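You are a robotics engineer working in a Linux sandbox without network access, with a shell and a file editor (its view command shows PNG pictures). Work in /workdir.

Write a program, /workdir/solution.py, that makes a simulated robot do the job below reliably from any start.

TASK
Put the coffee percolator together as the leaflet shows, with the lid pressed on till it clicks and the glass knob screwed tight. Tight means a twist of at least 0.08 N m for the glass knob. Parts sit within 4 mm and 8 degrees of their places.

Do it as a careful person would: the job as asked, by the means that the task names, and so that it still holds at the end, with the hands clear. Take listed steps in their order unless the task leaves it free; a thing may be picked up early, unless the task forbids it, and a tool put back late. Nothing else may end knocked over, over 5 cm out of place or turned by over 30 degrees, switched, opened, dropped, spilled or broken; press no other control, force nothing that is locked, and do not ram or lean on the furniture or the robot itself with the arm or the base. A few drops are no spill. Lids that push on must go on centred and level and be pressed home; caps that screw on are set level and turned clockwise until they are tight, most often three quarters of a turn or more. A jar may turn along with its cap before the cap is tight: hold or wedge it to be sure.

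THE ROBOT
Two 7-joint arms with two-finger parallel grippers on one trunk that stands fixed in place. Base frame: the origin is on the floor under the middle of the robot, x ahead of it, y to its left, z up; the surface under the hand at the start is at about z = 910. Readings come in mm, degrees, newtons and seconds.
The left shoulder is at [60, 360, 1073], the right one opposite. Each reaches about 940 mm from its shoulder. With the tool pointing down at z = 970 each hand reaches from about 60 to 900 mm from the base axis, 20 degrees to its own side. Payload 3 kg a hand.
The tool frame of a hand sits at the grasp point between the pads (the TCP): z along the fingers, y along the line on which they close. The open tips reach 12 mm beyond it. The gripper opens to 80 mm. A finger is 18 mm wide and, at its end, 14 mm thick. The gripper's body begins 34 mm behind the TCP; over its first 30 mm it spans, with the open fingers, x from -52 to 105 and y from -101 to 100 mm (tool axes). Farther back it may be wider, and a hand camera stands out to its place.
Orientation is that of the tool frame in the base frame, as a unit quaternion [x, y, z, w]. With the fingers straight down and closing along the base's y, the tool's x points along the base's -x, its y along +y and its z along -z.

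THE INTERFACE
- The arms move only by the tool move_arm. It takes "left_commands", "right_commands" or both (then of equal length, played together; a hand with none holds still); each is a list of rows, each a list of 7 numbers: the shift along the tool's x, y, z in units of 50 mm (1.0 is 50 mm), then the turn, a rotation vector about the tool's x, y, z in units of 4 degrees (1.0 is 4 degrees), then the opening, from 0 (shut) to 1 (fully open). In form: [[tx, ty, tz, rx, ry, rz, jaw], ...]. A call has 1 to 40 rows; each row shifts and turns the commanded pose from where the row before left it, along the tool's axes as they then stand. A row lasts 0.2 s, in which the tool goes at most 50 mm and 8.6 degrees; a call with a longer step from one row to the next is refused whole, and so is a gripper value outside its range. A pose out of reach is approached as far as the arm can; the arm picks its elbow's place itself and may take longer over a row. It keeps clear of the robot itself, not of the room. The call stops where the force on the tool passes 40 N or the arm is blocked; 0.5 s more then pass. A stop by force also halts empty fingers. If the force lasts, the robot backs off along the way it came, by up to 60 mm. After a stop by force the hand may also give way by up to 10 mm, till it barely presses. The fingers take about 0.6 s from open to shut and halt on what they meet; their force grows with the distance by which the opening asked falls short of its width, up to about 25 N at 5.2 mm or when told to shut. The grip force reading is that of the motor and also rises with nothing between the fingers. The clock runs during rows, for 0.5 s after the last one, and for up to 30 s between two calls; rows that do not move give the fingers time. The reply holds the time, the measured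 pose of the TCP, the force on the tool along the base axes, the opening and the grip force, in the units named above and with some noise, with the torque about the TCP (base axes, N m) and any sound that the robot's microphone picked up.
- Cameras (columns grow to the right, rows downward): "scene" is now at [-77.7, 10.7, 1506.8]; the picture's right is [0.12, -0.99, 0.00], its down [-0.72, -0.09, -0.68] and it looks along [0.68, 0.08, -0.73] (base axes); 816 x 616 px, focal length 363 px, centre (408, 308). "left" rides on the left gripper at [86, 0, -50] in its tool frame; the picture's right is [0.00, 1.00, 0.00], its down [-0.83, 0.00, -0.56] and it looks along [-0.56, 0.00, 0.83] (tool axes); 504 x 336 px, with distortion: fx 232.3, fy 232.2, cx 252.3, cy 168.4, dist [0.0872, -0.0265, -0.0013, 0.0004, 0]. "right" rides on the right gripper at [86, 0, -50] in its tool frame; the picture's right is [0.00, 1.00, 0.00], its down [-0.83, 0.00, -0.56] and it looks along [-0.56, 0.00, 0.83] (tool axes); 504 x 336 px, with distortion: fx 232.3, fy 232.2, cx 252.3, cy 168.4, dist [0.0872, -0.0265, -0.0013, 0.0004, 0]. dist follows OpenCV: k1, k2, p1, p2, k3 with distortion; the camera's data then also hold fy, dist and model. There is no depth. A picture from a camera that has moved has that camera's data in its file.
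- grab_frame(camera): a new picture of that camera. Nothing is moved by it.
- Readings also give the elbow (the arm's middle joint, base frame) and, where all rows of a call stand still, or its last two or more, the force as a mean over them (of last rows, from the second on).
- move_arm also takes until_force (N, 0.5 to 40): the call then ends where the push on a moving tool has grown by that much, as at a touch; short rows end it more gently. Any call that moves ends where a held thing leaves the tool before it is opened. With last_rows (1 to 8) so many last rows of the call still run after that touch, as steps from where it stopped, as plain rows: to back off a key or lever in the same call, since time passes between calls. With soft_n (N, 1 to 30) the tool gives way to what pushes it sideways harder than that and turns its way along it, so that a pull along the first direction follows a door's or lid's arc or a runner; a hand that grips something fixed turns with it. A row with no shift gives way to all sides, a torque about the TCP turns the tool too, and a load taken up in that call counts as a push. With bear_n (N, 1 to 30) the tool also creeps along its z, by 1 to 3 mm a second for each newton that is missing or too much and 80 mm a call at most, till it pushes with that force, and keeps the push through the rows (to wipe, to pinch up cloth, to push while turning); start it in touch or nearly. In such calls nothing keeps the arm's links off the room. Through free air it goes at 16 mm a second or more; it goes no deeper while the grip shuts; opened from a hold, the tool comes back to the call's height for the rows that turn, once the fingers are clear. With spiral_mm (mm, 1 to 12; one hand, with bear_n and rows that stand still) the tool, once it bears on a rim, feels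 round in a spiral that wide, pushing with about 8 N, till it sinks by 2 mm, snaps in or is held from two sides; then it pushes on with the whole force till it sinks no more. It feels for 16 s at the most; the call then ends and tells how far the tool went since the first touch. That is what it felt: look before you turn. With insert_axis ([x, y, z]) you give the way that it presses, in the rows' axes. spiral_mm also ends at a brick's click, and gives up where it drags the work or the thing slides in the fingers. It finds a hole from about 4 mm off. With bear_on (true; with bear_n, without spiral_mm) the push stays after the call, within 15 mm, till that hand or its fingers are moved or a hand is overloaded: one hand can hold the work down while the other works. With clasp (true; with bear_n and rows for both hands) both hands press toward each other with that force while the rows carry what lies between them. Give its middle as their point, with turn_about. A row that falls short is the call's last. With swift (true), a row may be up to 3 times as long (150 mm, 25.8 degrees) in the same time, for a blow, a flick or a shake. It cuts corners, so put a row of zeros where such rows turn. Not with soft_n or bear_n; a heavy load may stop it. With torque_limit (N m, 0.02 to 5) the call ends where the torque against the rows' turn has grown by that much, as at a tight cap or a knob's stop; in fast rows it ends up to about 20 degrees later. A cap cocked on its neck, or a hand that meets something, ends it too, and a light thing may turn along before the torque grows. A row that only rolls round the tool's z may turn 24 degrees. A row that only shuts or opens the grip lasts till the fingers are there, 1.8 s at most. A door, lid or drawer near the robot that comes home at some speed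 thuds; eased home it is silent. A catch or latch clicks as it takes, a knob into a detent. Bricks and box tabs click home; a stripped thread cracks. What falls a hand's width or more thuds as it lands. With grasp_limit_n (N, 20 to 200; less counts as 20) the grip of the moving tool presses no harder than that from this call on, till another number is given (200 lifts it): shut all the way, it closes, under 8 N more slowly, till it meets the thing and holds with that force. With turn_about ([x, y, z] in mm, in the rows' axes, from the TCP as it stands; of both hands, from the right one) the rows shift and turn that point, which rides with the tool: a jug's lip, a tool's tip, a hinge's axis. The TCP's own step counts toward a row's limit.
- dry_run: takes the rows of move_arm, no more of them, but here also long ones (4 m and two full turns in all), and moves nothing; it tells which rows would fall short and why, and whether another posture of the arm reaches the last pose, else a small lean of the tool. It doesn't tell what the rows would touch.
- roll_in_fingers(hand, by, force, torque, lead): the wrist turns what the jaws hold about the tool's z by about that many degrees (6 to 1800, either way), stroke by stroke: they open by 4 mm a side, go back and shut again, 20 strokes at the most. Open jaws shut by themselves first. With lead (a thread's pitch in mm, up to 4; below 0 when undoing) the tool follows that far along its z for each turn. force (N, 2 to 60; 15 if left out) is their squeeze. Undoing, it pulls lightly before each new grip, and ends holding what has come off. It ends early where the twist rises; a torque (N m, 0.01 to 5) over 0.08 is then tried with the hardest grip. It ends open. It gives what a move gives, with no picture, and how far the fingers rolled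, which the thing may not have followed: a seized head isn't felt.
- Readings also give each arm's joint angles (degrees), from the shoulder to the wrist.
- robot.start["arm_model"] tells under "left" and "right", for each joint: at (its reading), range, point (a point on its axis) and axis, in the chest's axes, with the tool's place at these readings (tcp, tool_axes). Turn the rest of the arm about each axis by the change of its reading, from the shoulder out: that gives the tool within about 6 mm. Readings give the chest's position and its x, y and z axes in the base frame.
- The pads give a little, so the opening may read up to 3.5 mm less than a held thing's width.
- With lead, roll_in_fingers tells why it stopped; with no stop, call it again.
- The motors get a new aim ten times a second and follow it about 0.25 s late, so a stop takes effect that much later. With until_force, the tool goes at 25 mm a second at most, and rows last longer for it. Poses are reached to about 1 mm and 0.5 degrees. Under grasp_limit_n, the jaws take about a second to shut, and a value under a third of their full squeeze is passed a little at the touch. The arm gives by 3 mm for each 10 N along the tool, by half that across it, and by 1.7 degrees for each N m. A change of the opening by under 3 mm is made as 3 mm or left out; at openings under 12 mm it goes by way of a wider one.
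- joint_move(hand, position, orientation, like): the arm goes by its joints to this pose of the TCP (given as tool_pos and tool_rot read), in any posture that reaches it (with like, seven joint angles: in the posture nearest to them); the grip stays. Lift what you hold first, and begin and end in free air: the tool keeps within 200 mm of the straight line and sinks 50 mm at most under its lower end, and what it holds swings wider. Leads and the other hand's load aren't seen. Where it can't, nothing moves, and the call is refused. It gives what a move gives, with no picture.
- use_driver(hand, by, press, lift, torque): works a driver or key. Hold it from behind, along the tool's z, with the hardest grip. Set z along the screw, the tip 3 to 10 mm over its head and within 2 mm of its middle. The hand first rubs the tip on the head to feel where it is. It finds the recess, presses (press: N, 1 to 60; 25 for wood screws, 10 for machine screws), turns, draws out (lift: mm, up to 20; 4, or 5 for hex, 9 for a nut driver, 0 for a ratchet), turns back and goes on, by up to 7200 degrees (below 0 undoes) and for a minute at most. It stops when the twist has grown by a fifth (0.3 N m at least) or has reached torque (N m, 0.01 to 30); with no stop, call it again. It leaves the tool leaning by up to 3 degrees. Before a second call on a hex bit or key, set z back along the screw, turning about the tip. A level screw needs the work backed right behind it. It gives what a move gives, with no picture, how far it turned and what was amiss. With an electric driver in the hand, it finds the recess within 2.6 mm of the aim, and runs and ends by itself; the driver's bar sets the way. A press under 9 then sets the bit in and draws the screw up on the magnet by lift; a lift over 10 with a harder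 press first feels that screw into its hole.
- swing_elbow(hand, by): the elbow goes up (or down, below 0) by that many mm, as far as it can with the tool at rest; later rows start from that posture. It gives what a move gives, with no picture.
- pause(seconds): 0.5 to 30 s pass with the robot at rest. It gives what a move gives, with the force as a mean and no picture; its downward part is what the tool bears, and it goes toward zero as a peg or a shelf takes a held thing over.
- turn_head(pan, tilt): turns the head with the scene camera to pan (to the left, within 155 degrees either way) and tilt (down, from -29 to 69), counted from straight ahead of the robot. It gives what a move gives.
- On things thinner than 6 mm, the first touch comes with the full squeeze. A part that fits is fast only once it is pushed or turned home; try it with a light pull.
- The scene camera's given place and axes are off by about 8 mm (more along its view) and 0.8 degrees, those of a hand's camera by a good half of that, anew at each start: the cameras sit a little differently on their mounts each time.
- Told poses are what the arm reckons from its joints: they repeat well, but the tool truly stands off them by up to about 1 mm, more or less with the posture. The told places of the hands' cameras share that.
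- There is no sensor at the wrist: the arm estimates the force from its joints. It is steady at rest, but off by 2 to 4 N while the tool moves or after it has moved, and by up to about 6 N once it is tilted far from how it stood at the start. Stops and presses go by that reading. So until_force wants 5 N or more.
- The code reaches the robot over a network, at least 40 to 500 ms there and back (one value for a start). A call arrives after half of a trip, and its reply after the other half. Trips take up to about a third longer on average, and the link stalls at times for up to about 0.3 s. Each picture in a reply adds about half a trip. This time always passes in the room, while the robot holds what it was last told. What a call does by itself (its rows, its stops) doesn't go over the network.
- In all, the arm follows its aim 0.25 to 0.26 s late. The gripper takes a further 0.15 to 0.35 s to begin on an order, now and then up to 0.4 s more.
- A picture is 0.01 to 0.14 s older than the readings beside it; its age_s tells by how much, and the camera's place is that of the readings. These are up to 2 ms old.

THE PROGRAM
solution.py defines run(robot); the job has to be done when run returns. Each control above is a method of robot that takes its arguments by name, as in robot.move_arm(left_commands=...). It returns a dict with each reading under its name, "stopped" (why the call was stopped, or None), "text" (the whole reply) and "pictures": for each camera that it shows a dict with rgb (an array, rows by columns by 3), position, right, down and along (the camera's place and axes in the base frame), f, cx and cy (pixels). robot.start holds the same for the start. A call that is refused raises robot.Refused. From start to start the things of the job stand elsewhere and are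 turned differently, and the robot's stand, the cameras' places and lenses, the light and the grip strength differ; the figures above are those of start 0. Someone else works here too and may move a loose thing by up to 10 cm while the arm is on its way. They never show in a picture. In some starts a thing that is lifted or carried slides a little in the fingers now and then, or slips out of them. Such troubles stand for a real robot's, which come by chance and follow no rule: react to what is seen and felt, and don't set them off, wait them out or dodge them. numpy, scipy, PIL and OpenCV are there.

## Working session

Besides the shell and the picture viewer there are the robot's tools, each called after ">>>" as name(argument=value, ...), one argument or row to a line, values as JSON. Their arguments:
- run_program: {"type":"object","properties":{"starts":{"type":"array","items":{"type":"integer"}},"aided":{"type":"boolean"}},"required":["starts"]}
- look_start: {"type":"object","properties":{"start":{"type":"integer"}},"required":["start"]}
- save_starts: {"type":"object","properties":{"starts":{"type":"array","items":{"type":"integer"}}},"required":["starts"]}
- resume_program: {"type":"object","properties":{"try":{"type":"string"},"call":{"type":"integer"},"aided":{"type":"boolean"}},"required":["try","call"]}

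Start 0 reads:
time_s: 0.0
left_tool_pos: [505.6, 345.6, 1203.4]
left_tool_rot: [0.0, 1.0, -0.001, 0.0]
left_contact_force: [0.0, 0.0, 0.0]
left_wrist_torque: [0.0, 0.0, 0.0]
left_grip_width: 80.0
left_gripper_force: 0.0
left_joint angles: [3.9, -20.8, -1.7, 121.1, -0.5, 79.7, 2.3]
left_elbow: [25.1, 365.2, 1397.9]
right_tool_pos: [506.7, -129.2, 1291.3]
right_tool_rot: [0.0, 1.0, 0.0, 0.0]
right_contact_force: [0.0, 0.0, 0.0]
right_wrist_torque: [0.0, 0.0, 0.0]
right_grip_width: 80.0
right_gripper_force: 0.1
right_joint angles: [21.4, -8.5, 5.4, 95.7, 0.8, 92.7, 26.7]
right_elbow: [89.0, -339.9, 1397.9]
chest position: [-0.2, -0.1, 1072.9]
chest axes: [[1.0, -0.0002, 0.0], [0.0002, 1.0, 0.0], [0.0, 0.0, 1.0]]
head pan, tilt: [7.1, 46.8]
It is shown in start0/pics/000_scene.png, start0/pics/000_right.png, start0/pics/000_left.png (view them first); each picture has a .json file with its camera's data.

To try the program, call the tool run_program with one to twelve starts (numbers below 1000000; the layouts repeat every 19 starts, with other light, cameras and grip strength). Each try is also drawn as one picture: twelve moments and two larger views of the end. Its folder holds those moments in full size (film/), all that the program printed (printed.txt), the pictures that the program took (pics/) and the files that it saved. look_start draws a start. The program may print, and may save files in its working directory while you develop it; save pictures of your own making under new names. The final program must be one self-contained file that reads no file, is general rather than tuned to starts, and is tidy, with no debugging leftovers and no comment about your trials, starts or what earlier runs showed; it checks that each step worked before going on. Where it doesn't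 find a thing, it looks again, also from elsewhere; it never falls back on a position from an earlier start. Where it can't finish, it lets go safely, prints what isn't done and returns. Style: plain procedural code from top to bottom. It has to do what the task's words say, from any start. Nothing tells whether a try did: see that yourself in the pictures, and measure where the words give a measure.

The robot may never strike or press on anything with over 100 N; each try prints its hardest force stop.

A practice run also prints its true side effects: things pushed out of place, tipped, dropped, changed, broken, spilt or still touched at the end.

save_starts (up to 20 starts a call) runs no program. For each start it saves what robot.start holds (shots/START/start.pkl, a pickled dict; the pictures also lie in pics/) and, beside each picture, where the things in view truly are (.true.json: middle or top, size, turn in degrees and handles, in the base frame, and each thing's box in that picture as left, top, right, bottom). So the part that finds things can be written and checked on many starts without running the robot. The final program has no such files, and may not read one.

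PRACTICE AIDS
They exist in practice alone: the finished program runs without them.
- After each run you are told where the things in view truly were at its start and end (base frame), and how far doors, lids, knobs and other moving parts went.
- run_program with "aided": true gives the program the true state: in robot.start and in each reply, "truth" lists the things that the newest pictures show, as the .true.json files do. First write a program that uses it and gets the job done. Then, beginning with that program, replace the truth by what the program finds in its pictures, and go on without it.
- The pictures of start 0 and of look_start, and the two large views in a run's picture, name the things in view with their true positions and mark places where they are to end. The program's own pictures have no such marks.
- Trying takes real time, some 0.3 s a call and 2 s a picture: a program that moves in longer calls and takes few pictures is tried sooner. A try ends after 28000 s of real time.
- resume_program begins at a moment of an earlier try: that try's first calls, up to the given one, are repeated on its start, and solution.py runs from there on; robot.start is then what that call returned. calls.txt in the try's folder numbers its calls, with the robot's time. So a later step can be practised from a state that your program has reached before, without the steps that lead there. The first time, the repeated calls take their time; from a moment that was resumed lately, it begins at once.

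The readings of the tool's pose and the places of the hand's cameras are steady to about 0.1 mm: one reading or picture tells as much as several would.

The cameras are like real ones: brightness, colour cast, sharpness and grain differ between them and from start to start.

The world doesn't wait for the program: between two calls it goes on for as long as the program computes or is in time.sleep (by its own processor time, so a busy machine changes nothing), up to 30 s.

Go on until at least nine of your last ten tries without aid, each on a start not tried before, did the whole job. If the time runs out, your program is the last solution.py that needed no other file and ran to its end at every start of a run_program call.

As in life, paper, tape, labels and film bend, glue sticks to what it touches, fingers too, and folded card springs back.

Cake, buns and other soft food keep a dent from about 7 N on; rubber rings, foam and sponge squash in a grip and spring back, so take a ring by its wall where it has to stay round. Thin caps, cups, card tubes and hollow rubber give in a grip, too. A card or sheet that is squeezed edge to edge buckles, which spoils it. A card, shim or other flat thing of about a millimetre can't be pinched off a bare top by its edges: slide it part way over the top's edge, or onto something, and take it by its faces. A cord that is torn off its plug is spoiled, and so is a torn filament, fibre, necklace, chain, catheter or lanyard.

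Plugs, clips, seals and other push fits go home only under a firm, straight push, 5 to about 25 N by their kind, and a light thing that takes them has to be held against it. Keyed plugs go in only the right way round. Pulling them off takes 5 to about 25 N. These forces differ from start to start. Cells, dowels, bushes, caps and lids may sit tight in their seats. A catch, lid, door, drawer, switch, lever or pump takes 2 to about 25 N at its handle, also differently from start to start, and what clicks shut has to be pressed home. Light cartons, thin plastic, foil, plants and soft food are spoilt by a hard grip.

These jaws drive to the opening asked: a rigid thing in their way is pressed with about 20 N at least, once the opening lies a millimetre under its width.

```bash
cd /workdir; ls -laR . | head -50; nproc; free -g; python3 -c "import cv2, scipy, numpy; print(cv2.__version__, scipy.__version__, numpy.__version__)"
```

```text
.:
total 16
drwxr-xr-x  4 agent agent 4096 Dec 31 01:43 .
drwxr-xr-x 22 root  root  4096 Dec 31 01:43 ..
drwxr-xr-x  2 agent agent 4096 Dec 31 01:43 pics
drwxr-xr-x  3 agent agent 4096 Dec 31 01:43 start0

./pics:
total 8
drwxr-xr-x 2 agent agent 4096 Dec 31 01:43 .
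drwxr-xr-x 4 agent agent 4096 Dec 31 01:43 ..

./start0:
total 12
drwxr-xr-x 3 agent agent 4096 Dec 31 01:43 .
drwxr-xr-x 4 agent agent 4096 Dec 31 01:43 ..
drwxr-xr-x 2 agent agent 4096 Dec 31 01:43 pics

./start0/pics:
total 1328
drwxr-xr-x 2 agent agent   4096 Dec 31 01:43 .
drwxr-xr-x 3 agent agent   4096 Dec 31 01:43 ..
-rw-r--r-- 1 agent agent    273 Jan  1  1970 000_left.json
-rw-r--r-- 1 agent agent 259593 Jan  1  1970 000_left.png
-rw-r--r-- 1 agent agent    272 Jan  1  1970 000_right.json
-rw-r--r-- 1 agent agent 282323 Jan  1  1970 000_right.png
-rw-r--r-- 1 agent agent    194 Jan  1  1970 000_scene.json
-rw-r--r-- 1 agent agent 792960 Jan  1  1970 000_scene.png
2
               total        used        free      shared  buff/cache   available
Mem:               3           0           3           0           0           3
Swap:              0           0           0
4.12.0 1.16.1 2.3.5
```

View /workdir/start0/pics/000_scene.png

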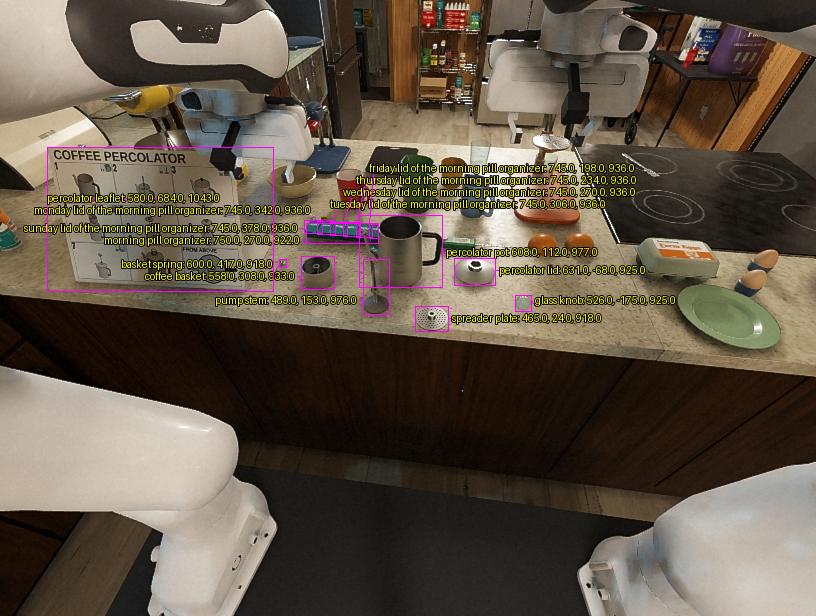

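View /workdir/start0/pics/000_right.png

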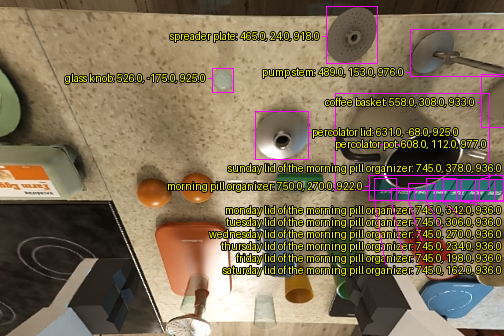

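View /workdir/start0/pics/000_left.png

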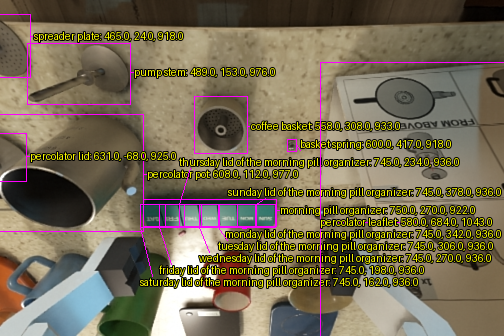

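>>> save_starts(
  starts=[0,1,2,3,4,5,6,7,8,9,10,11,12,13,14,15,16,17,18],
)

```text
shots/0: start.pkl, pics/000_scene.true.json, pics/000_right.true.json, pics/000_left.true.json
shots/1: start.pkl, pics/000_scene.true.json, pics/000_right.true.json, pics/000_left.true.json
shots/2: start.pkl, pics/000_scene.true.json, pics/000_right.true.json, pics/000_left.true.json
shots/3: start.pkl, pics/000_scene.true.json, pics/000_right.true.json, pics/000_left.true.json
shots/4: start.pkl, pics/000_scene.true.json, pics/000_right.true.json, pics/000_left.true.json
shots/5: start.pkl, pics/000_scene.true.json, pics/000_right.true.json, pics/000_left.true.json
shots/6: start.pkl, pics/000_scene.true.json, pics/000_right.true.json, pics/000_left.true.json
shots/7: start.pkl, pics/000_scene.true.json, pics/000_right.true.json, pics/000_left.true.json
shots/8: start.pkl, pics/000_scene.true.json, pics/000_right.true.json, pics/000_left.true.json
shots/9: start.pkl, pics/000_scene.true.json, pics/000_right.true.json, pics/000_left.true.json
shots/10: start.pkl, pics/000_scene.true.json, pics/000_right.true.json, pics/000_left.true.json
shots/11: start.pkl, pics/000_scene.true.json, pics/000_right.true.json, pics/000_left.true.json
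shots/12: start.pkl, pics/000_scene.true.json, pics/000_right.true.json, pics/000_left.true.json
shots/13: start.pkl, pics/000_scene.true.json, pics/000_right.true.json, pics/000_left.true.json
shots/14: start.pkl, pics/000_scene.true.json, pics/000_right.true.json, pics/000_left.true.json
shots/15: start.pkl, pics/000_scene.true.json, pics/000_right.true.json, pics/000_left.true.json
shots/16: start.pkl, pics/000_scene.true.json, pics/000_right.true.json, pics/000_left.true.json
shots/17: start.pkl, pics/000_scene.true.json, pics/000_right.true.json, pics/000_left.true.json
shots/18: start.pkl, pics/000_scene.true.json, pics/000_right.true.json, pics/000_left.true.json
```

```bash
cd /workdir; cat start0/pics/*.json
```

```text
{"position": [419.8, 344.5, 1252.7], "right": [0.0002, 1.0, -0.0015], "down": [0.8263, 0.0007, 0.5631], "along": [0.5631, -0.0013, -0.8263], "f": 232.3, "cx": 252.3, "cy": 168.4, "fy": 232.2, "dist": [0.0872, -0.0265, -0.0013, 0.0004, 0], "model": "radial", "age_s": 0.101}{"position": [420.6, -128.9, 1341.8], "right": [-0.0, 1.0, -0.0004], "down": [0.8267, 0.0002, 0.5626], "along": [0.5626, -0.0004, -0.8267], "f": 232.3, "cx": 252.3, "cy": 168.4, "fy": 232.2, "dist": [0.0872, -0.0265, -0.0013, 0.0004, 0], "model": "radial", "age_s": 0.087}{"position": [-77.7, 10.7, 1506.8], "right": [0.123, -0.9924, 0.0], "down": [-0.7239, -0.0897, -0.6841], "along": [0.6789, 0.0841, -0.7294], "f": 363.1, "cx": 408.0, "cy": 308.0, "age_s": 0.094}
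```

```bash
cd /workdir; ls shots/0 shots/0/pics; python3 -c "
import json,pickle
t=json.load(open('shots/0/pics/000_scene.true.json'))
print(type(t))
for x in (t if isinstance(t,list) else t.items()): print(x)
s=pickle.load(open('shots/0/start.pkl','rb'))
for k,v in s.items():
    if k!='pictures': print(k,v)
print({k:{a:(b if a!='rgb' else b.shape) for a,b in v.items()} for k,v in s['pictures'].items()})
"
```

```text
shots/0:
pics
start.pkl

shots/0/pics:
000_left.json
000_left.png
000_left.true.json
000_right.json
000_right.png
000_right.true.json
000_scene.json
000_scene.png
000_scene.true.json
<class 'dict'>
('time_s', 0.0)
('things', [{'name': 'percolator pot', 'centre': [608.0, 112.0, 977.0], 'size': [193.0, 108.0, 135.0], 'yaw': -87.0, 'tilt': 0, 'foot_top_z': [910.0, 1045.0], 'handles': [[613.0, 24.0, 990.0]], 'box': [359, 215, 442, 287]}, {'name': 'pump stem', 'centre': [489.0, 153.0, 976.0], 'size': [58.0, 58.0, 132.0], 'yaw': -97.0, 'tilt': 0, 'foot_top_z': [910.0, 1042.0], 'box': [363, 259, 389, 314]}, {'name': 'basket spring', 'centre': [600.0, 417.0, 918.0], 'size': [15.0, 15.0, 16.0], 'yaw': 87.0, 'tilt': 0, 'foot_top_z': [910.0, 926.0], 'box': [279, 259, 286, 267]}, {'name': 'coffee basket', 'centre': [558.0, 308.0, 933.0], 'size': [72.0, 72.0, 45.0], 'yaw': 37.0, 'tilt': 0, 'foot_top_z': [910.0, 955.0], 'box': [301, 256, 334, 289]}, {'name': 'spreader plate', 'centre': [465.0, 24.0, 918.0], 'size': [72.0, 72.0, 16.0], 'yaw': 37.0, 'tilt': 0, 'foot_top_z': [910.0, 926.0], 'handles': [[465.0, 24.0, 920.0]], 'box': [415, 306, 448, 331]}, {'name': 'percolator lid', 'centre': [631.0, -68.0, 925.0], 'size': [102.0, 102.0, 31.0], 'yaw': -105.0, 'tilt': 0, 'foot_top_z': [910.0, 941.0], 'handles': [[631.0, -68.0, 935.0]], 'box': [454, 258, 495, 285]}, {'name':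 'glass knob', 'centre': [526.0, -175.0, 925.0], 'size': [34.0, 34.0, 31.0], 'yaw': -79.0, 'tilt': 0, 'foot_top_z': [910.0, 941.0], 'box': [515, 295, 531, 311]}, {'name': 'monday lid of the morning pill organizer', 'centre': [745.0, 342.0, 936.0], 'handles': [[720.0, 342.0, 936.0]], 'moves': 'turns', 'axis': [0.0, 1.0, 0.0], 'pivot': [774.0, 342.0, 935.0], 'now': -0.0, 'shut_open': [0.0, 110.0], 'box': [317, 221, 335, 234]}, {'name': 'sunday lid of the morning pill organizer', 'centre': [745.0, 378.0, 936.0], 'handles': [[720.0, 378.0, 936.0]], 'moves': 'turns', 'axis': [0.0, 1.0, 0.0], 'pivot': [774.0, 378.0, 935.0], 'now': -0.0, 'shut_open': [0.0, 110.0], 'box': [304, 220, 322, 233]}, {'name': 'tuesday lid of the morning pill organizer', 'centre': [745.0, 306.0, 936.0], 'handles': [[720.0, 306.0, 936.0]], 'moves': 'turns', 'axis': [0.0, 1.0, 0.0], 'pivot': [774.0, 306.0, 935.0], 'now': -0.0, 'shut_open': [0.0, 110.0], 'box': [330, 222, 347, 235]}, {'name': 'wednesday lid of the morning pill organizer', 'centre': [745.0, 270.0, 936.0], 'handles': [[720.0, 270.0, 936.0]], 'moves': 'turns', 'axis': [0.0, 1.0, 0.0], 'pivot': [774.0, 270.0, 935.0], 'now': -0.0, 'shut_open': [0.0, 110.0], 'box': [343, 222, 360, 236]}, {'name': 'thursday lid of the morning pill organizer', 'centre': [745.0, 234.0, 936.0], 'handles': [[720.0, 234.0, 936.0]], 'moves': 'turns', 'axis': [0.0, 1.0, 0.0], 'pivot': [774.0, 234.0, 935.0], 'now': -0.0, 'shut_open': [0.0, 110.0], 'box': [356, 223, 372, 237]}, {'name': 'morning pill organizer', 'centre': [750.0, 270.0, 922.0], 'size': [255.0, 48.0, 24.0], 'yaw': -90.0, 'tilt': 0, 'foot_top_z': [910.0, 934.0], 'box': [306, 223, 378, 243]}, {'name': 'friday lid of the morning pill organizer', 'centre': [745.0, 198.0, 936.0], 'handles': [[720.0, 198.0, 936.0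]], 'moves': 'turns', 'axis': [0.0, 1.0, 0.0], 'pivot': [774.0, 198.0, 935.0], 'now': -0.0, 'shut_open': [0.0, 110.0], 'box': [369, 224, 378, 238]}, {'name': 'saturday lid of the morning pill organizer', 'centre': [745.0, 162.0, 936.0], 'handles': [[720.0, 162.0, 936.0]], 'moves': 'turns', 'axis': [0.0, 1.0, 0.0], 'pivot': [774.0, 162.0, 935.0], 'now': -0.0, 'shut_open': [0.0, 110.0]}, {'name': 'percolator leaflet', 'centre': [580.0, 684.0, 1043.0], 'size': [420.0, 193.0, 265.0], 'yaw': -87.0, 'tilt': 0, 'foot_top_z': [910.0, 1175.0], 'box': [47, 147, 273, 291]}])
stopped None
text time_s: 0.0
left_tool_pos: [505.6, 345.6, 1203.4]
left_tool_rot: [0.0, 1.0, -0.001, 0.0]
left_contact_force: [0.0, 0.0, 0.0]
left_wrist_torque: [0.0, 0.0, 0.0]
left_grip_width: 80.0
left_gripper_force: 0.0
left_joint angles: [3.9, -20.8, -1.7, 121.1, -0.5, 79.7, 2.3]
left_elbow: [25.1, 365.2, 1397.9]
right_tool_pos: [506.7, -129.2, 1291.3]
right_tool_rot: [0.0, 1.0, 0.0, 0.0]
right_contact_force: [0.0, 0.0, 0.0]
right_wrist_torque: [0.0, 0.0, 0.0]
right_grip_width: 80.0
right_gripper_force: 0.1
right_joint angles: [21.4, -8.5, 5.4, 95.7, 0.8, 92.7, 26.7]
right_elbow: [89.0, -339.9, 1397.9]
chest position: [-0.2, -0.1, 1072.9]
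chest axes: [[1.0, -0.0002, 0.0], [0.0002, 1.0, 0.0], [0.0, 0.0, 1.0]]
head pan, tilt: [7.1, 46.8]
time_s 0.0
left_tool_pos [505.6, 345.6, 1203.4]
left_tool_rot [0.0, 1.0, -0.001, 0.0]
left_contact_force [0.0, 0.0, 0.0]
left_wrist_torque [0.0, 0.0, 0.0]
left_grip_width 80.0
left_gripper_force 0.0
left_joint angles [3.9, -20.8, -1.7, 121.1, -0.5, 79.7, 2.3]
left_elbow [25.1, 365.2, 1397.9]
right_tool_pos [506.7, -129.2, 1291.3]
right_tool_rot [0.0, 1.0, 0.0, 0.0]
right_contact_force [0.0, 0.0, 0.0]
right_wrist_torque [0.0, 0.0, 0.0]
right_grip_width 80.0
right_gripper_force 0.1
right_joint angles [21.4, -8.5, 5.4, 95.7, 0.8, 92.7, 26.7]
right_elbow [89.0, -339.9, 1397.9]
chest position [-0.2, -0.1, 1072.9]
chest axes [[1.0, -0.0002, 0.0], [0.0002, 1.0, 0.0], [0.0, 0.0, 1.0]]
head pan, tilt [7.1, 46.8]
arm_model {'left': {'at': [3.88, -20.76, -1.72, 121.05, -0.54, 79.67, 2.34], 'range': [[-164.0, 164.0], [-99.0, 99.0], [-164.0, 164.0], [6.0, 174.0], [-164.0, 164.0], [-33.0, 179.0], [-209.0, 119.0]], 'point': [[60.0, 360.0, 0.0], [60.0, 360.0, 0.0], [-51.8, 367.6, 295.5], [25.3, 364.8, 324.7], [417.6, 349.4, 337.2], [417.6, 349.4, 337.2], [505.6, 345.6, 230.3]], 'axis': [[0.0, 0.0, -1.0], [0.0677, 0.9977, 0.0], [0.3537, -0.024, -0.9351], [0.0397, 0.9992, -0.0106], [-0.983, 0.0409, 0.1788], [0.0414, 0.9991, -0.0013], [-0.0005, 0.0013, 1.0]], 'slides': [False, False, False, False, False, False, False], 'tcp': [505.6, 345.5, 130.3], 'tool_axes': [[-1.0, 0.0006, -0.0005], [0.0006, 1.0, -0.0013], [0.0005, -0.0013, -1.0]]}, 'right': {'at': [21.35, -8.48, 5.36, 95.75, 0.79, 92.71, 26.71], 'range': [[-164.0, 164.0], [-99.0, 99.0], [-164.0, 164.0], [6.0, 174.0], [-164.0, 164.0], [-33.0, 179.0], [-209.0, 119.0]], 'point': [[60.0, -360.0, 0.0], [60.0, -360.0, 0.0], [16.6, -377.0, 312.5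], [89.4, -340.2, 324.7], [428.2, -168.7, 425.1], [428.2, -168.7, 425.1], [506.8, -129.1, 318.1]], 'axis': [[0.0, 0.0, 1.0], [-0.3641, 0.9314, 0.0], [-0.1374, -0.0537, 0.9891], [-0.4485, 0.8937, -0.0138], [0.8925, 0.4487, 0.0471], [-0.4492, 0.8935, -0.0001], [-0.0001, -0.0001, -1.0]], 'slides': [False, False, False, False, False, False, False], 'tcp': [506.8, -129.2, 218.1], 'tool_axes': [[-1.0, 0.0003, 0.0001], [0.0003, 1.0, -0.0001], [-0.0001, -0.0001, -1.0]]}}
{'scene': {'position': array([ -77.7,   10.7, 1506.8]), 'right': array([ 0.123 , -0.9924,  0.    ]), 'down': array([-0.7239, -0.0897, -0.6841]), 'along': array([ 0.6789,  0.0841, -0.7294]), 'f': 363.1, 'cx': 408.0, 'cy': 308.0, 'age_s': 0.094, 'rgb': (616, 816, 3)}, 'right': {'position': array([ 420.6, -128.9, 1341.8]), 'right': array([-0.e+00,  1.e+00, -4.e-04]), 'down': array([8.267e-01, 2.000e-04, 5.626e-01]), 'along': array([ 5.626e-01, -4.000e-04, -8.267e-01]), 'f': 232.3, 'cx': 252.3, 'cy': 168.4, 'fy': 232.2, 'dist': array([ 0.0872, -0.0265, -0.0013,  0.0004,  0.    ]), 'model': 'radial', 'age_s': 0.087, 'rgb': (336, 504, 3)}, 'left': {'position': array([ 419.8,  344.5, 1252.7]), 'right': array([ 2.0e-04,  1.0e+00, -1.5e-03]), 'down': array([8.263e-01, 7.000e-04, 5.631e-01]), 'along': array([ 0.5631, -0.0013, -0.8263]), 'f': 232.3, 'cx': 252.3, 'cy': 168.4, 'fy': 232.2, 'dist': array([ 0.0872, -0.0265, -0.0013,  0.0004,  0.    ]), 'model': 'radial', 'age_s': 0.101, 'rgb': (336, 504, 3)}}
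```

View /workdir/shots/0/pics/000_scene.png

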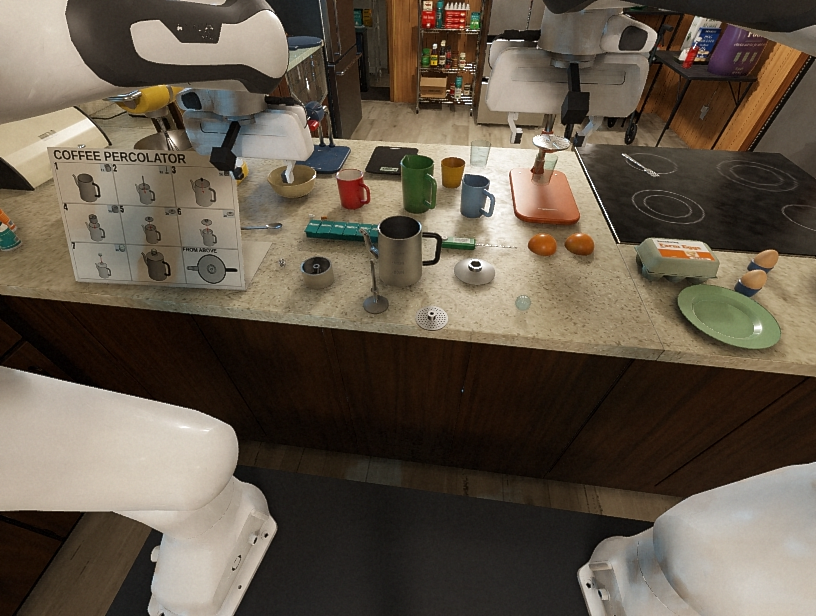

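```bash
cd /workdir; mkdir -p tools view; cat > tools/tab.py <<'E'
import json,pickle,sys,glob,os
names=['percolator pot','pump stem','basket spring','coffee basket','spreader plate','percolator lid','glass knob','percolator leaflet']
starts=[int(a) for a in sys.argv[1:]] or range(19)
for s in starts:
    d={}
    for c in ['scene','left','right']:
        for t in json.load(open(f'shots/{s}/pics/000_{c}.true.json'))['things']:
            d.setdefault(t['name'],t)
    st=pickle.load(open(f'shots/{s}/start.pkl','rb'))
    print('== start',s, st['left_tool_pos'],st['right_tool_pos'],st['head pan, tilt'], st['chest position'])
    for n in names:
        t=d.get(n)
        if t: print('  %-20s'%n,t['centre'],t['size'],t['yaw'],t['tilt'],t['foot_top_z'],t.get('handles',''))
        else: print('  ',n,'MISSING')
    print('   others:',[ (n,d[n]['centre']) for n in d if n not in names and 'lid of' not in n])
E
python3 tools/tab.py
python3 -c "
from PIL import Image
for k in range(0,19,6):
    W=Image.new('RGB',(816*2,330*3))
    for i,s in enumerate(range(k,min(k+6,19))):
        im=Image.open(f'shots/{s}/pics/000_scene.png').crop((0,70,816,400))
        W.paste(im,((i%2)*816,(i//2)*330))
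    W.save(f'view/m{k}.png')
"
```

```text
== start 0 [505.6, 345.6, 1203.4] [506.7, -129.2, 1291.3] [7.1, 46.8] [-0.2, -0.1, 1072.9]
  percolator pot       [608.0, 112.0, 977.0] [193.0, 108.0, 135.0] -87.0 0 [910.0, 1045.0] [[613.0, 24.0, 990.0]]
  pump stem            [489.0, 153.0, 976.0] [58.0, 58.0, 132.0] -97.0 0 [910.0, 1042.0] 
  basket spring        [600.0, 417.0, 918.0] [15.0, 15.0, 16.0] 87.0 0 [910.0, 926.0] 
  coffee basket        [558.0, 308.0, 933.0] [72.0, 72.0, 45.0] 37.0 0 [910.0, 955.0] 
  spreader plate       [465.0, 24.0, 918.0] [72.0, 72.0, 16.0] 37.0 0 [910.0, 926.0] [[465.0, 24.0, 920.0]]
  percolator lid       [631.0, -68.0, 925.0] [102.0, 102.0, 31.0] -105.0 0 [910.0, 941.0] [[631.0, -68.0, 935.0]]
  glass knob           [526.0, -175.0, 925.0] [34.0, 34.0, 31.0] -79.0 0 [910.0, 941.0] 
  percolator leaflet   [580.0, 684.0, 1043.0] [420.0, 193.0, 265.0] -87.0 0 [910.0, 1175.0] 
   others: [('morning pill organizer', [750.0, 270.0, 922.0])]
== start 1 [518.9, 185.2, 1198.7] [513.4, -200.7, 1299.8] [3.5, 29.6] [0.0, -0.2, 1072.7]
  percolator pot       [650.0, 43.0, 977.0] [193.0, 108.0, 135.0] -17.0 0 [910.0, 1045.0] [[734.0, 17.0, 990.0]]
  pump stem            [721.0, 225.0, 976.0] [58.0, 58.0, 132.0] -26.0 0 [910.0, 1042.0] 
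  basket spring        [612.0, 194.0, 918.0] [15.0, 15.0, 16.0] 174.0 0 [910.0, 926.0] 
  coffee basket        [589.0, 293.0, 933.0] [72.0, 72.0, 45.0] 40.0 0 [910.0, 955.0] 
  spreader plate       [693.0, -185.0, 918.0] [72.0, 72.0, 16.0] -123.0 0 [910.0, 926.0] [[693.0, -185.0, 920.0]]
  percolator lid       [620.0, -354.0, 925.0] [102.0, 102.0, 31.0] -175.0 0 [910.0, 941.0] [[620.0, -354.0, 935.0]]
  glass knob           [573.0, -150.0, 925.0] [34.0, 34.0, 31.0] 159.0 0 [910.0, 941.0] 
   percolator leaflet MISSING
   others: [('morning pill organizer', [800.0, 170.0, 922.0])]
== start 2 [466.6, 353.0, 1249.4] [580.6, -136.1, 1259.4] [9.0, 26.3] [-0.2, 0.1, 1073.0]
  percolator pot       [765.0, 178.0, 977.0] [193.0, 108.0, 135.0] -90.0 0 [910.0, 1045.0] [[765.0, 90.0, 990.0]]
  pump stem            [800.0, 462.0, 976.0] [58.0, 58.0, 132.0] 83.0 0 [910.0, 1042.0] 
  basket spring        [687.0, 301.0, 918.0] [15.0, 15.0, 16.0] 98.0 0 [910.0, 926.0] 
  coffee basket        [685.0, 407.0, 933.0] [72.0, 72.0, 45.0] 9.0 0 [910.0, 955.0] 
  spreader plate       [709.0, -5.0, 918.0] [72.0, 72.0, 16.0] 23.0 0 [910.0, 926.0] [[709.0, -5.0, 920.0]]
  percolator lid       [744.0, -164.0, 925.0] [102.0, 102.0, 31.0] -130.0 0 [910.0, 941.0] [[744.0, -164.0, 935.0]]
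  glass knob           [812.0, 7.0, 925.0] [34.0, 34.0, 31.0] -42.0 0 [910.0, 941.0] 
   percolator leaflet MISSING
   others: []
== start 3 [629.2, 216.9, 1221.6] [566.6, -304.1, 1200.3] [1.7, 41.3] [0.0, 0.1, 1073.0]
  percolator pot       [634.0, -4.0, 977.0] [193.0, 108.0, 135.0] -102.0 0 [910.0, 1045.0] [[616.0, -89.0, 990.0]]
  pump stem            [544.0, 162.0, 976.0] [58.0, 58.0, 132.0] -34.0 0 [910.0, 1042.0] 
  basket spring        [498.0, 75.0, 918.0] [15.0, 15.0, 16.0] 40.0 0 [910.0, 926.0] 
  coffee basket        [566.0, 296.0, 933.0] [72.0, 72.0, 45.0] 14.0 0 [910.0, 955.0] 
  spreader plate       [489.0, -53.0, 918.0] [72.0, 72.0, 16.0] -11.0 0 [910.0, 926.0] [[489.0, -53.0, 920.0]]
  percolator lid       [615.0, -227.0, 925.0] [102.0, 102.0, 31.0] 91.0 0 [910.0, 941.0] [[615.0, -227.0, 935.0]]
  glass knob           [486.0, -338.0, 925.0] [34.0, 34.0, 31.0] -23.0 0 [910.0, 941.0] 
   percolator leaflet MISSING
   others: [('morning pill organizer', [750.0, 170.0, 922.0]), ('orange half', [765.0, -350.0, 928.0])]
== start 4 [590.3, 343.8, 1196.6] [606.5, -197.2, 1267.9] [-3.1, 30.1] [0.2, 0.1, 1072.8]
  percolator pot       [785.0, 83.0, 977.0] [193.0, 108.0, 135.0] -90.0 0 [910.0, 1045.0] [[784.0, -5.0, 990.0]]
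  pump stem            [821.0, 246.0, 976.0] [58.0, 58.0, 132.0] -111.0 0 [910.0, 1042.0] 
  basket spring        [782.0, 344.0, 918.0] [15.0, 15.0, 16.0] -113.0 0 [910.0, 926.0] 
  coffee basket        [677.0, 318.0, 933.0] [72.0, 72.0, 45.0] -142.0 0 [910.0, 955.0] 
  spreader plate       [658.0, 45.0, 918.0] [72.0, 72.0, 16.0] 76.0 0 [910.0, 926.0] [[658.0, 45.0, 920.0]]
  percolator lid       [775.0, -253.0, 925.0] [102.0, 102.0, 31.0] -137.0 0 [910.0, 941.0] [[775.0, -253.0, 935.0]]
  glass knob           [731.0, -133.0, 925.0] [34.0, 34.0, 31.0] 146.0 0 [910.0, 941.0] 
  percolator leaflet   [740.0, 648.0, 1043.0] [420.0, 193.0, 265.0] -91.0 0 [910.0, 1175.0] 
   others: [('morning pill organizer', [900.0, 220.0, 922.0]), ('teaspoon', [900.0, 501.0, 914.0])]
== start 5 [509.5, 333.3, 1191.3] [631.3, -166.3, 1192.9] [3.6, 40.7] [0.0, -0.1, 1073.0]
  percolator pot       [615.0, 116.0, 977.0] [193.0, 108.0, 135.0] -90.0 0 [910.0, 1045.0] [[615.0, 28.0, 990.0]]
  pump stem            [496.0, 243.0, 976.0] [58.0, 58.0, 132.0] 87.0 0 [910.0, 1042.0] 
  basket spring        [614.0, -44.0, 918.0] [15.0, 15.0, 16.0] -161.0 0 [910.0, 926.0] 
  coffee basket        [668.0, 319.0, 933.0] [72.0, 72.0, 45.0] 8.0 0 [910.0, 955.0] 
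  spreader plate       [502.0, -37.0, 918.0] [72.0, 72.0, 16.0] 84.0 0 [910.0, 926.0] [[502.0, -37.0, 920.0]]
  percolator lid       [610.0, -171.0, 925.0] [102.0, 102.0, 31.0] -112.0 0 [910.0, 941.0] [[610.0, -171.0, 935.0]]
  glass knob           [499.0, 131.0, 925.0] [34.0, 34.0, 31.0] 29.0 0 [910.0, 941.0] 
   percolator leaflet MISSING
   others: [('orange half', [765.0, -250.0, 928.0]), ('probe thermometer', [740.0, -75.0, 920.0]), ('thermometer button', [740.0, 14.0, 933.0])]
== start 6 [631.4, 288.6, 1242.4] [603.9, -290.3, 1233.8] [-4.4, 37.3] [-0.1, 0.2, 1072.9]
  percolator pot       [716.0, -52.0, 977.0] [193.0, 108.0, 135.0] -93.0 0 [910.0, 1045.0] [[712.0, -139.0, 990.0]]
  pump stem            [762.0, 120.0, 976.0] [58.0, 58.0, 132.0] -119.0 0 [910.0, 1042.0] 
  basket spring        [661.0, 286.0, 918.0] [15.0, 15.0, 16.0] -40.0 0 [910.0, 926.0] 
  coffee basket        [643.0, 199.0, 933.0] [72.0, 72.0, 45.0] -96.0 0 [910.0, 955.0] 
  spreader plate       [591.0, -104.0, 918.0] [72.0, 72.0, 16.0] 126.0 0 [910.0, 926.0] [[591.0, -104.0, 920.0]]
  percolator lid       [730.0, -334.0, 925.0] [102.0, 102.0, 31.0] 19.0 0 [910.0, 941.0] [[730.0, -334.0, 935.0]]
  glass knob           [768.0, -235.0, 925.0] [34.0, 34.0, 31.0] -84.0 0 [910.0, 941.0] 
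  percolator leaflet   [659.0, 607.0, 1043.0] [420.0, 193.0, 265.0] -90.0 0 [910.0, 1175.0] 
   others: [('teaspoon', [850.0, 401.0, 914.0]), ('probe thermometer', [840.0, -225.0, 920.0]), ('thermometer button', [840.0, -136.0, 933.0]), ('orange half', [865.0, -400.0, 928.0])]
== start 7 [626.8, 245.8, 1237.1] [631.4, -227.1, 1234.2] [10.7, 38.4] [0.0, 0.2, 1073.0]
  percolator pot       [633.0, 160.0, 977.0] [193.0, 108.0, 135.0] 145.0 0 [910.0, 1045.0] [[561.0, 210.0, 990.0]]
  pump stem            [711.0, 424.0, 976.0] [58.0, 58.0, 132.0] -116.0 0 [910.0, 1042.0] 
  basket spring        [667.0, 11.0, 918.0] [15.0, 15.0, 16.0] 94.0 0 [910.0, 926.0] 
  coffee basket        [563.0, 464.0, 933.0] [72.0, 72.0, 45.0] -84.0 0 [910.0, 955.0] 
  spreader plate       [565.0, -5.0, 918.0] [72.0, 72.0, 16.0] -154.0 0 [910.0, 926.0] [[565.0, -5.0, 920.0]]
  percolator lid       [688.0, -161.0, 925.0] [102.0, 102.0, 31.0] 114.0 0 [910.0, 941.0] [[688.0, -161.0, 935.0]]
  glass knob           [554.0, -175.0, 925.0] [34.0, 34.0, 31.0] -110.0 0 [910.0, 941.0] 
   percolator leaflet MISSING
   others: [('orange half', [815.0, -200.0, 928.0]), ('morning pill organizer', [800.0, 320.0, 922.0])]
== start 8 [591.5, 227.9, 1273.5] [523.3, -224.6, 1257.7] [-0.5, 35.6] [-0.2, -0.1, 1073.0]
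  percolator pot       [754.0, 47.0, 977.0] [193.0, 108.0, 135.0] 6.0 0 [910.0, 1045.0] [[841.0, 57.0, 990.0]]
  pump stem            [658.0, 221.0, 976.0] [58.0, 58.0, 132.0] 76.0 0 [910.0, 1042.0] 
  basket spring        [732.0, 154.0, 918.0] [15.0, 15.0, 16.0] -173.0 0 [910.0, 926.0] 
  coffee basket        [778.0, 229.0, 933.0] [72.0, 72.0, 45.0] -81.0 0 [910.0, 955.0] 
  spreader plate       [779.0, -101.0, 918.0] [72.0, 72.0, 16.0] 15.0 0 [910.0, 926.0] [[779.0, -101.0, 920.0]]
  percolator lid       [767.0, -266.0, 925.0] [102.0, 102.0, 31.0] 62.0 0 [910.0, 941.0] [[767.0, -266.0, 935.0]]
  glass knob           [658.0, -243.0, 925.0] [34.0, 34.0, 31.0] 78.0 0 [910.0, 941.0] 
  percolator leaflet   [736.0, 534.0, 1043.0] [420.0, 193.0, 265.0] -92.0 0 [910.0, 1175.0] 
   others: []
== start 9 [525.5, 114.0, 1249.5] [549.6, -247.7, 1254.4] [-3.3, 39.9] [-0.2, 0.1, 1073.1]
  percolator pot       [671.0, 87.0, 977.0] [193.0, 108.0, 135.0] -77.0 0 [910.0, 1045.0] [[690.0, 2.0, 990.0]]
  pump stem            [592.0, 244.0, 976.0] [58.0, 58.0, 132.0] 180.0 0 [910.0, 1042.0] 
  basket spring        [537.0, -74.0, 918.0] [15.0, 15.0, 16.0] 162.0 0 [910.0, 926.0] 
  coffee basket        [523.0, 91.0, 933.0] [72.0, 72.0, 45.0] 61.0 0 [910.0, 955.0] 
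  spreader plate       [624.0, -90.0, 918.0] [72.0, 72.0, 16.0] -100.0 0 [910.0, 926.0] [[624.0, -90.0, 920.0]]
  percolator lid       [659.0, -211.0, 925.0] [102.0, 102.0, 31.0] -98.0 0 [910.0, 941.0] [[659.0, -211.0, 935.0]]
  glass knob           [565.0, -290.0, 925.0] [34.0, 34.0, 31.0] 169.0 0 [910.0, 941.0] 
   percolator leaflet MISSING
   others: [('orange half', [815.0, -300.0, 928.0]), ('thermometer button', [790.0, -36.0, 933.0]), ('morning pill organizer', [800.0, 220.0, 922.0]), ('probe thermometer', [790.0, -125.0, 920.0])]
== start 10 [464.3, 232.5, 1193.6] [448.4, -185.4, 1295.7] [5.1, 38.8] [0.0, 0.0, 1073.0]
  percolator pot       [621.0, 132.0, 977.0] [193.0, 108.0, 135.0] 177.0 0 [910.0, 1045.0] [[533.0, 136.0, 990.0]]
  pump stem            [570.0, 409.0, 976.0] [58.0, 58.0, 132.0] 12.0 0 [910.0, 1042.0] 
  basket spring        [730.0, -49.0, 918.0] [15.0, 15.0, 16.0] -74.0 0 [910.0, 926.0] 
  coffee basket        [640.0, 280.0, 933.0] [72.0, 72.0, 45.0] 37.0 0 [910.0, 955.0] 
  spreader plate       [563.0, 13.0, 918.0] [72.0, 72.0, 16.0] 89.0 0 [910.0, 926.0] [[563.0, 13.0, 920.0]]
  percolator lid       [601.0, -249.0, 925.0] [102.0, 102.0, 31.0] -164.0 0 [910.0, 941.0] [[601.0, -249.0, 935.0]]
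  glass knob           [640.0, 0.0, 925.0] [34.0, 34.0, 31.0] 149.0 0 [910.0, 941.0] 
   percolator leaflet MISSING
   others: [('morning pill organizer', [800.0, 220.0, 922.0])]
== start 11 [514.7, 228.4, 1198.3] [645.5, -254.9, 1259.6] [7.1, 38.4] [-0.1, -0.0, 1073.0]
  percolator pot       [613.0, 135.0, 977.0] [193.0, 108.0, 135.0] -178.0 0 [910.0, 1045.0] [[525.0, 132.0, 990.0]]
  pump stem            [647.0, 434.0, 976.0] [58.0, 58.0, 132.0] -65.0 0 [910.0, 1042.0] 
  basket spring        [688.0, 236.0, 918.0] [15.0, 15.0, 16.0] 11.0 0 [910.0, 926.0] 
  coffee basket        [590.0, 317.0, 933.0] [72.0, 72.0, 45.0] 73.0 0 [910.0, 955.0] 
  spreader plate       [591.0, 11.0, 918.0] [72.0, 72.0, 16.0] 90.0 0 [910.0, 926.0] [[591.0, 11.0, 920.0]]
  percolator lid       [635.0, -126.0, 925.0] [102.0, 102.0, 31.0] -96.0 0 [910.0, 941.0] [[635.0, -126.0, 935.0]]
  glass knob           [539.0, -224.0, 925.0] [34.0, 34.0, 31.0] 38.0 0 [910.0, 941.0] 
   percolator leaflet MISSING
   others: [('orange half', [815.0, -250.0, 928.0]), ('morning pill organizer', [800.0, 270.0, 922.0])]
== start 12 [471.3, 261.2, 1236.1] [631.0, -198.1, 1248.1] [6.6, 36.1] [0.1, 0.1, 1072.9]
  percolator pot       [774.0, 118.0, 977.0] [193.0, 108.0, 135.0] -90.0 0 [910.0, 1045.0] [[774.0, 30.0, 990.0]]
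  pump stem            [763.0, 329.0, 976.0] [58.0, 58.0, 132.0] 45.0 0 [910.0, 1042.0] 
  basket spring        [788.0, 251.0, 918.0] [15.0, 15.0, 16.0] 54.0 0 [910.0, 926.0] 
  coffee basket        [689.0, 438.0, 933.0] [72.0, 72.0, 45.0] -1.0 0 [910.0, 955.0] 
  spreader plate       [645.0, 169.0, 918.0] [72.0, 72.0, 16.0] -120.0 0 [910.0, 926.0] [[645.0, 169.0, 920.0]]
  percolator lid       [783.0, -64.0, 925.0] [102.0, 102.0, 31.0] -85.0 0 [910.0, 941.0] [[783.0, -64.0, 935.0]]
  glass knob           [702.0, -188.0, 925.0] [34.0, 34.0, 31.0] 80.0 0 [910.0, 941.0] 
   percolator leaflet MISSING
   others: [('orange half', [915.0, -250.0, 928.0])]
== start 13 [442.0, 365.8, 1217.5] [474.3, -101.4, 1267.4] [12.0, 40.5] [-0.2, 0.0, 1073.0]
  percolator pot       [637.0, 219.0, 977.0] [193.0, 108.0, 135.0] -84.0 0 [910.0, 1045.0] [[645.0, 131.0, 990.0]]
  pump stem            [661.0, 385.0, 976.0] [58.0, 58.0, 132.0] 28.0 0 [910.0, 1042.0] 
  basket spring        [531.0, 295.0, 918.0] [15.0, 15.0, 16.0] -144.0 0 [910.0, 926.0] 
  coffee basket        [544.0, 430.0, 933.0] [72.0, 72.0, 45.0] -124.0 0 [910.0, 955.0] 
  spreader plate       [573.0, 2.0, 918.0] [72.0, 72.0, 16.0] 177.0 0 [910.0, 926.0] [[573.0, 2.0, 920.0]]
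  percolator lid       [552.0, -124.0, 925.0] [102.0, 102.0, 31.0] -43.0 0 [910.0, 941.0] [[552.0, -124.0, 935.0]]
  glass knob           [517.0, 81.0, 925.0] [34.0, 34.0, 31.0] 20.0 0 [910.0, 941.0] 
   percolator leaflet MISSING
   others: [('morning pill organizer', [750.0, 320.0, 922.0])]
== start 14 [543.8, 255.2, 1269.2] [487.2, -185.0, 1207.2] [0.0, 36.5] [0.0, 0.0, 1073.0]
  percolator pot       [792.0, -80.0, 977.0] [193.0, 108.0, 135.0] -95.0 0 [910.0, 1045.0] [[784.0, -167.0, 990.0]]
  pump stem            [677.0, 337.0, 976.0] [58.0, 58.0, 132.0] -132.0 0 [910.0, 1042.0] 
  basket spring        [700.0, 7.0, 918.0] [15.0, 15.0, 16.0] 104.0 0 [910.0, 926.0] 
  coffee basket        [665.0, 195.0, 933.0] [72.0, 72.0, 45.0] 42.0 0 [910.0, 955.0] 
  spreader plate       [668.0, -118.0, 918.0] [72.0, 72.0, 16.0] -73.0 0 [910.0, 926.0] [[668.0, -118.0, 920.0]]
  percolator lid       [755.0, -303.0, 925.0] [102.0, 102.0, 31.0] -13.0 0 [910.0, 941.0] [[755.0, -303.0, 935.0]]
  glass knob           [692.0, 104.0, 925.0] [34.0, 34.0, 31.0] -175.0 0 [910.0, 941.0] 
   percolator leaflet MISSING
   others: []
== start 15 [536.4, 318.6, 1189.8] [561.7, -164.5, 1237.6] [-1.3, 35.4] [-0.1, 0.2, 1073.1]
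  percolator pot       [757.0, 144.0, 977.0] [193.0, 108.0, 135.0] -92.0 0 [910.0, 1045.0] [[753.0, 56.0, 990.0]]
  pump stem            [785.0, 308.0, 976.0] [58.0, 58.0, 132.0] 115.0 0 [910.0, 1042.0] 
  basket spring        [899.0, 77.0, 918.0] [15.0, 15.0, 16.0] -118.0 0 [910.0, 926.0] 
  coffee basket        [803.0, 442.0, 933.0] [72.0, 72.0, 45.0] -172.0 0 [910.0, 955.0] 
  spreader plate       [753.0, -46.0, 918.0] [72.0, 72.0, 16.0] 150.0 0 [910.0, 926.0] [[753.0, -46.0, 920.0]]
  percolator lid       [724.0, -256.0, 925.0] [102.0, 102.0, 31.0] 174.0 0 [910.0, 941.0] [[724.0, -256.0, 935.0]]
  glass knob           [632.0, 47.0, 925.0] [34.0, 34.0, 31.0] 12.0 0 [910.0, 941.0] 
   percolator leaflet MISSING
   others: []
== start 16 [505.7, 111.0, 1256.6] [530.4, -322.1, 1216.1] [-4.7, 35.2] [0.1, -0.2, 1073.1]
  percolator pot       [715.0, -41.0, 977.0] [193.0, 108.0, 135.0] -171.0 0 [910.0, 1045.0] [[629.0, -56.0, 990.0]]
  pump stem            [676.0, 95.0, 976.0] [58.0, 58.0, 132.0] 98.0 0 [910.0, 1042.0] 
  basket spring        [834.0, 70.0, 918.0] [15.0, 15.0, 16.0] -128.0 0 [910.0, 926.0] 
  coffee basket        [728.0, 225.0, 933.0] [72.0, 72.0, 45.0] -169.0 0 [910.0, 955.0] 
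  spreader plate       [708.0, -201.0, 918.0] [72.0, 72.0, 16.0] 172.0 0 [910.0, 926.0] [[708.0, -201.0, 920.0]]
  percolator lid       [736.0, -380.0, 925.0] [102.0, 102.0, 31.0] 86.0 0 [910.0, 941.0] [[736.0, -380.0, 935.0]]
  glass knob           [738.0, -286.0, 925.0] [34.0, 34.0, 31.0] -95.0 0 [910.0, 941.0] 
   percolator leaflet MISSING
   others: []
== start 17 [541.5, 152.6, 1233.5] [601.9, -259.3, 1218.2] [0.9, 36.6] [0.0, 0.1, 1072.9]
  percolator pot       [737.0, 111.0, 977.0] [193.0, 108.0, 135.0] -87.0 0 [910.0, 1045.0] [[741.0, 24.0, 990.0]]
  pump stem            [616.0, 130.0, 976.0] [58.0, 58.0, 132.0] -21.0 0 [910.0, 1042.0] 
  basket spring        [650.0, 2.0, 918.0] [15.0, 15.0, 16.0] -123.0 0 [910.0, 926.0] 
  coffee basket        [693.0, 313.0, 933.0] [72.0, 72.0, 45.0] -27.0 0 [910.0, 955.0] 
  spreader plate       [757.0, -98.0, 918.0] [72.0, 72.0, 16.0] -100.0 0 [910.0, 926.0] [[757.0, -98.0, 920.0]]
  percolator lid       [708.0, -248.0, 925.0] [102.0, 102.0, 31.0] 139.0 0 [910.0, 941.0] [[708.0, -248.0, 935.0]]
  glass knob           [582.0, -271.0, 925.0] [34.0, 34.0, 31.0] -46.0 0 [910.0, 941.0] 
   percolator leaflet MISSING
   others: [('orange half', [865.0, -300.0, 928.0]), ('probe thermometer', [840.0, -125.0, 920.0]), ('thermometer button', [840.0, -36.0, 933.0])]
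== start 18 [571.0, 274.3, 1242.1] [596.2, -183.6, 1253.5] [1.1, 40.8] [0.2, 0.0, 1073.0]
  percolator pot       [620.0, 110.0, 977.0] [193.0, 108.0, 135.0] -102.0 0 [910.0, 1045.0] [[602.0, 24.0, 990.0]]
  pump stem            [483.0, 127.0, 976.0] [58.0, 58.0, 132.0] -62.0 0 [910.0, 1042.0] 
  basket spring        [510.0, 244.0, 918.0] [15.0, 15.0, 16.0] -151.0 0 [910.0, 926.0] 
  coffee basket        [634.0, 310.0, 933.0] [72.0, 72.0, 45.0] -149.0 0 [910.0, 955.0] 
  spreader plate       [515.0, -68.0, 918.0] [72.0, 72.0, 16.0] -91.0 0 [910.0, 926.0] [[515.0, -68.0, 920.0]]
  percolator lid       [511.0, -183.0, 925.0] [102.0, 102.0, 31.0] -167.0 0 [910.0, 941.0] [[511.0, -183.0, 935.0]]
  glass knob           [630.0, -326.0, 925.0] [34.0, 34.0, 31.0] -73.0 0 [910.0, 941.0] 
   percolator leaflet MISSING
   others: [('morning pill organizer', [750.0, 220.0, 922.0]), ('probe thermometer', [740.0, -125.0, 920.0]), ('thermometer button', [740.0, -36.0, 933.0])]
```

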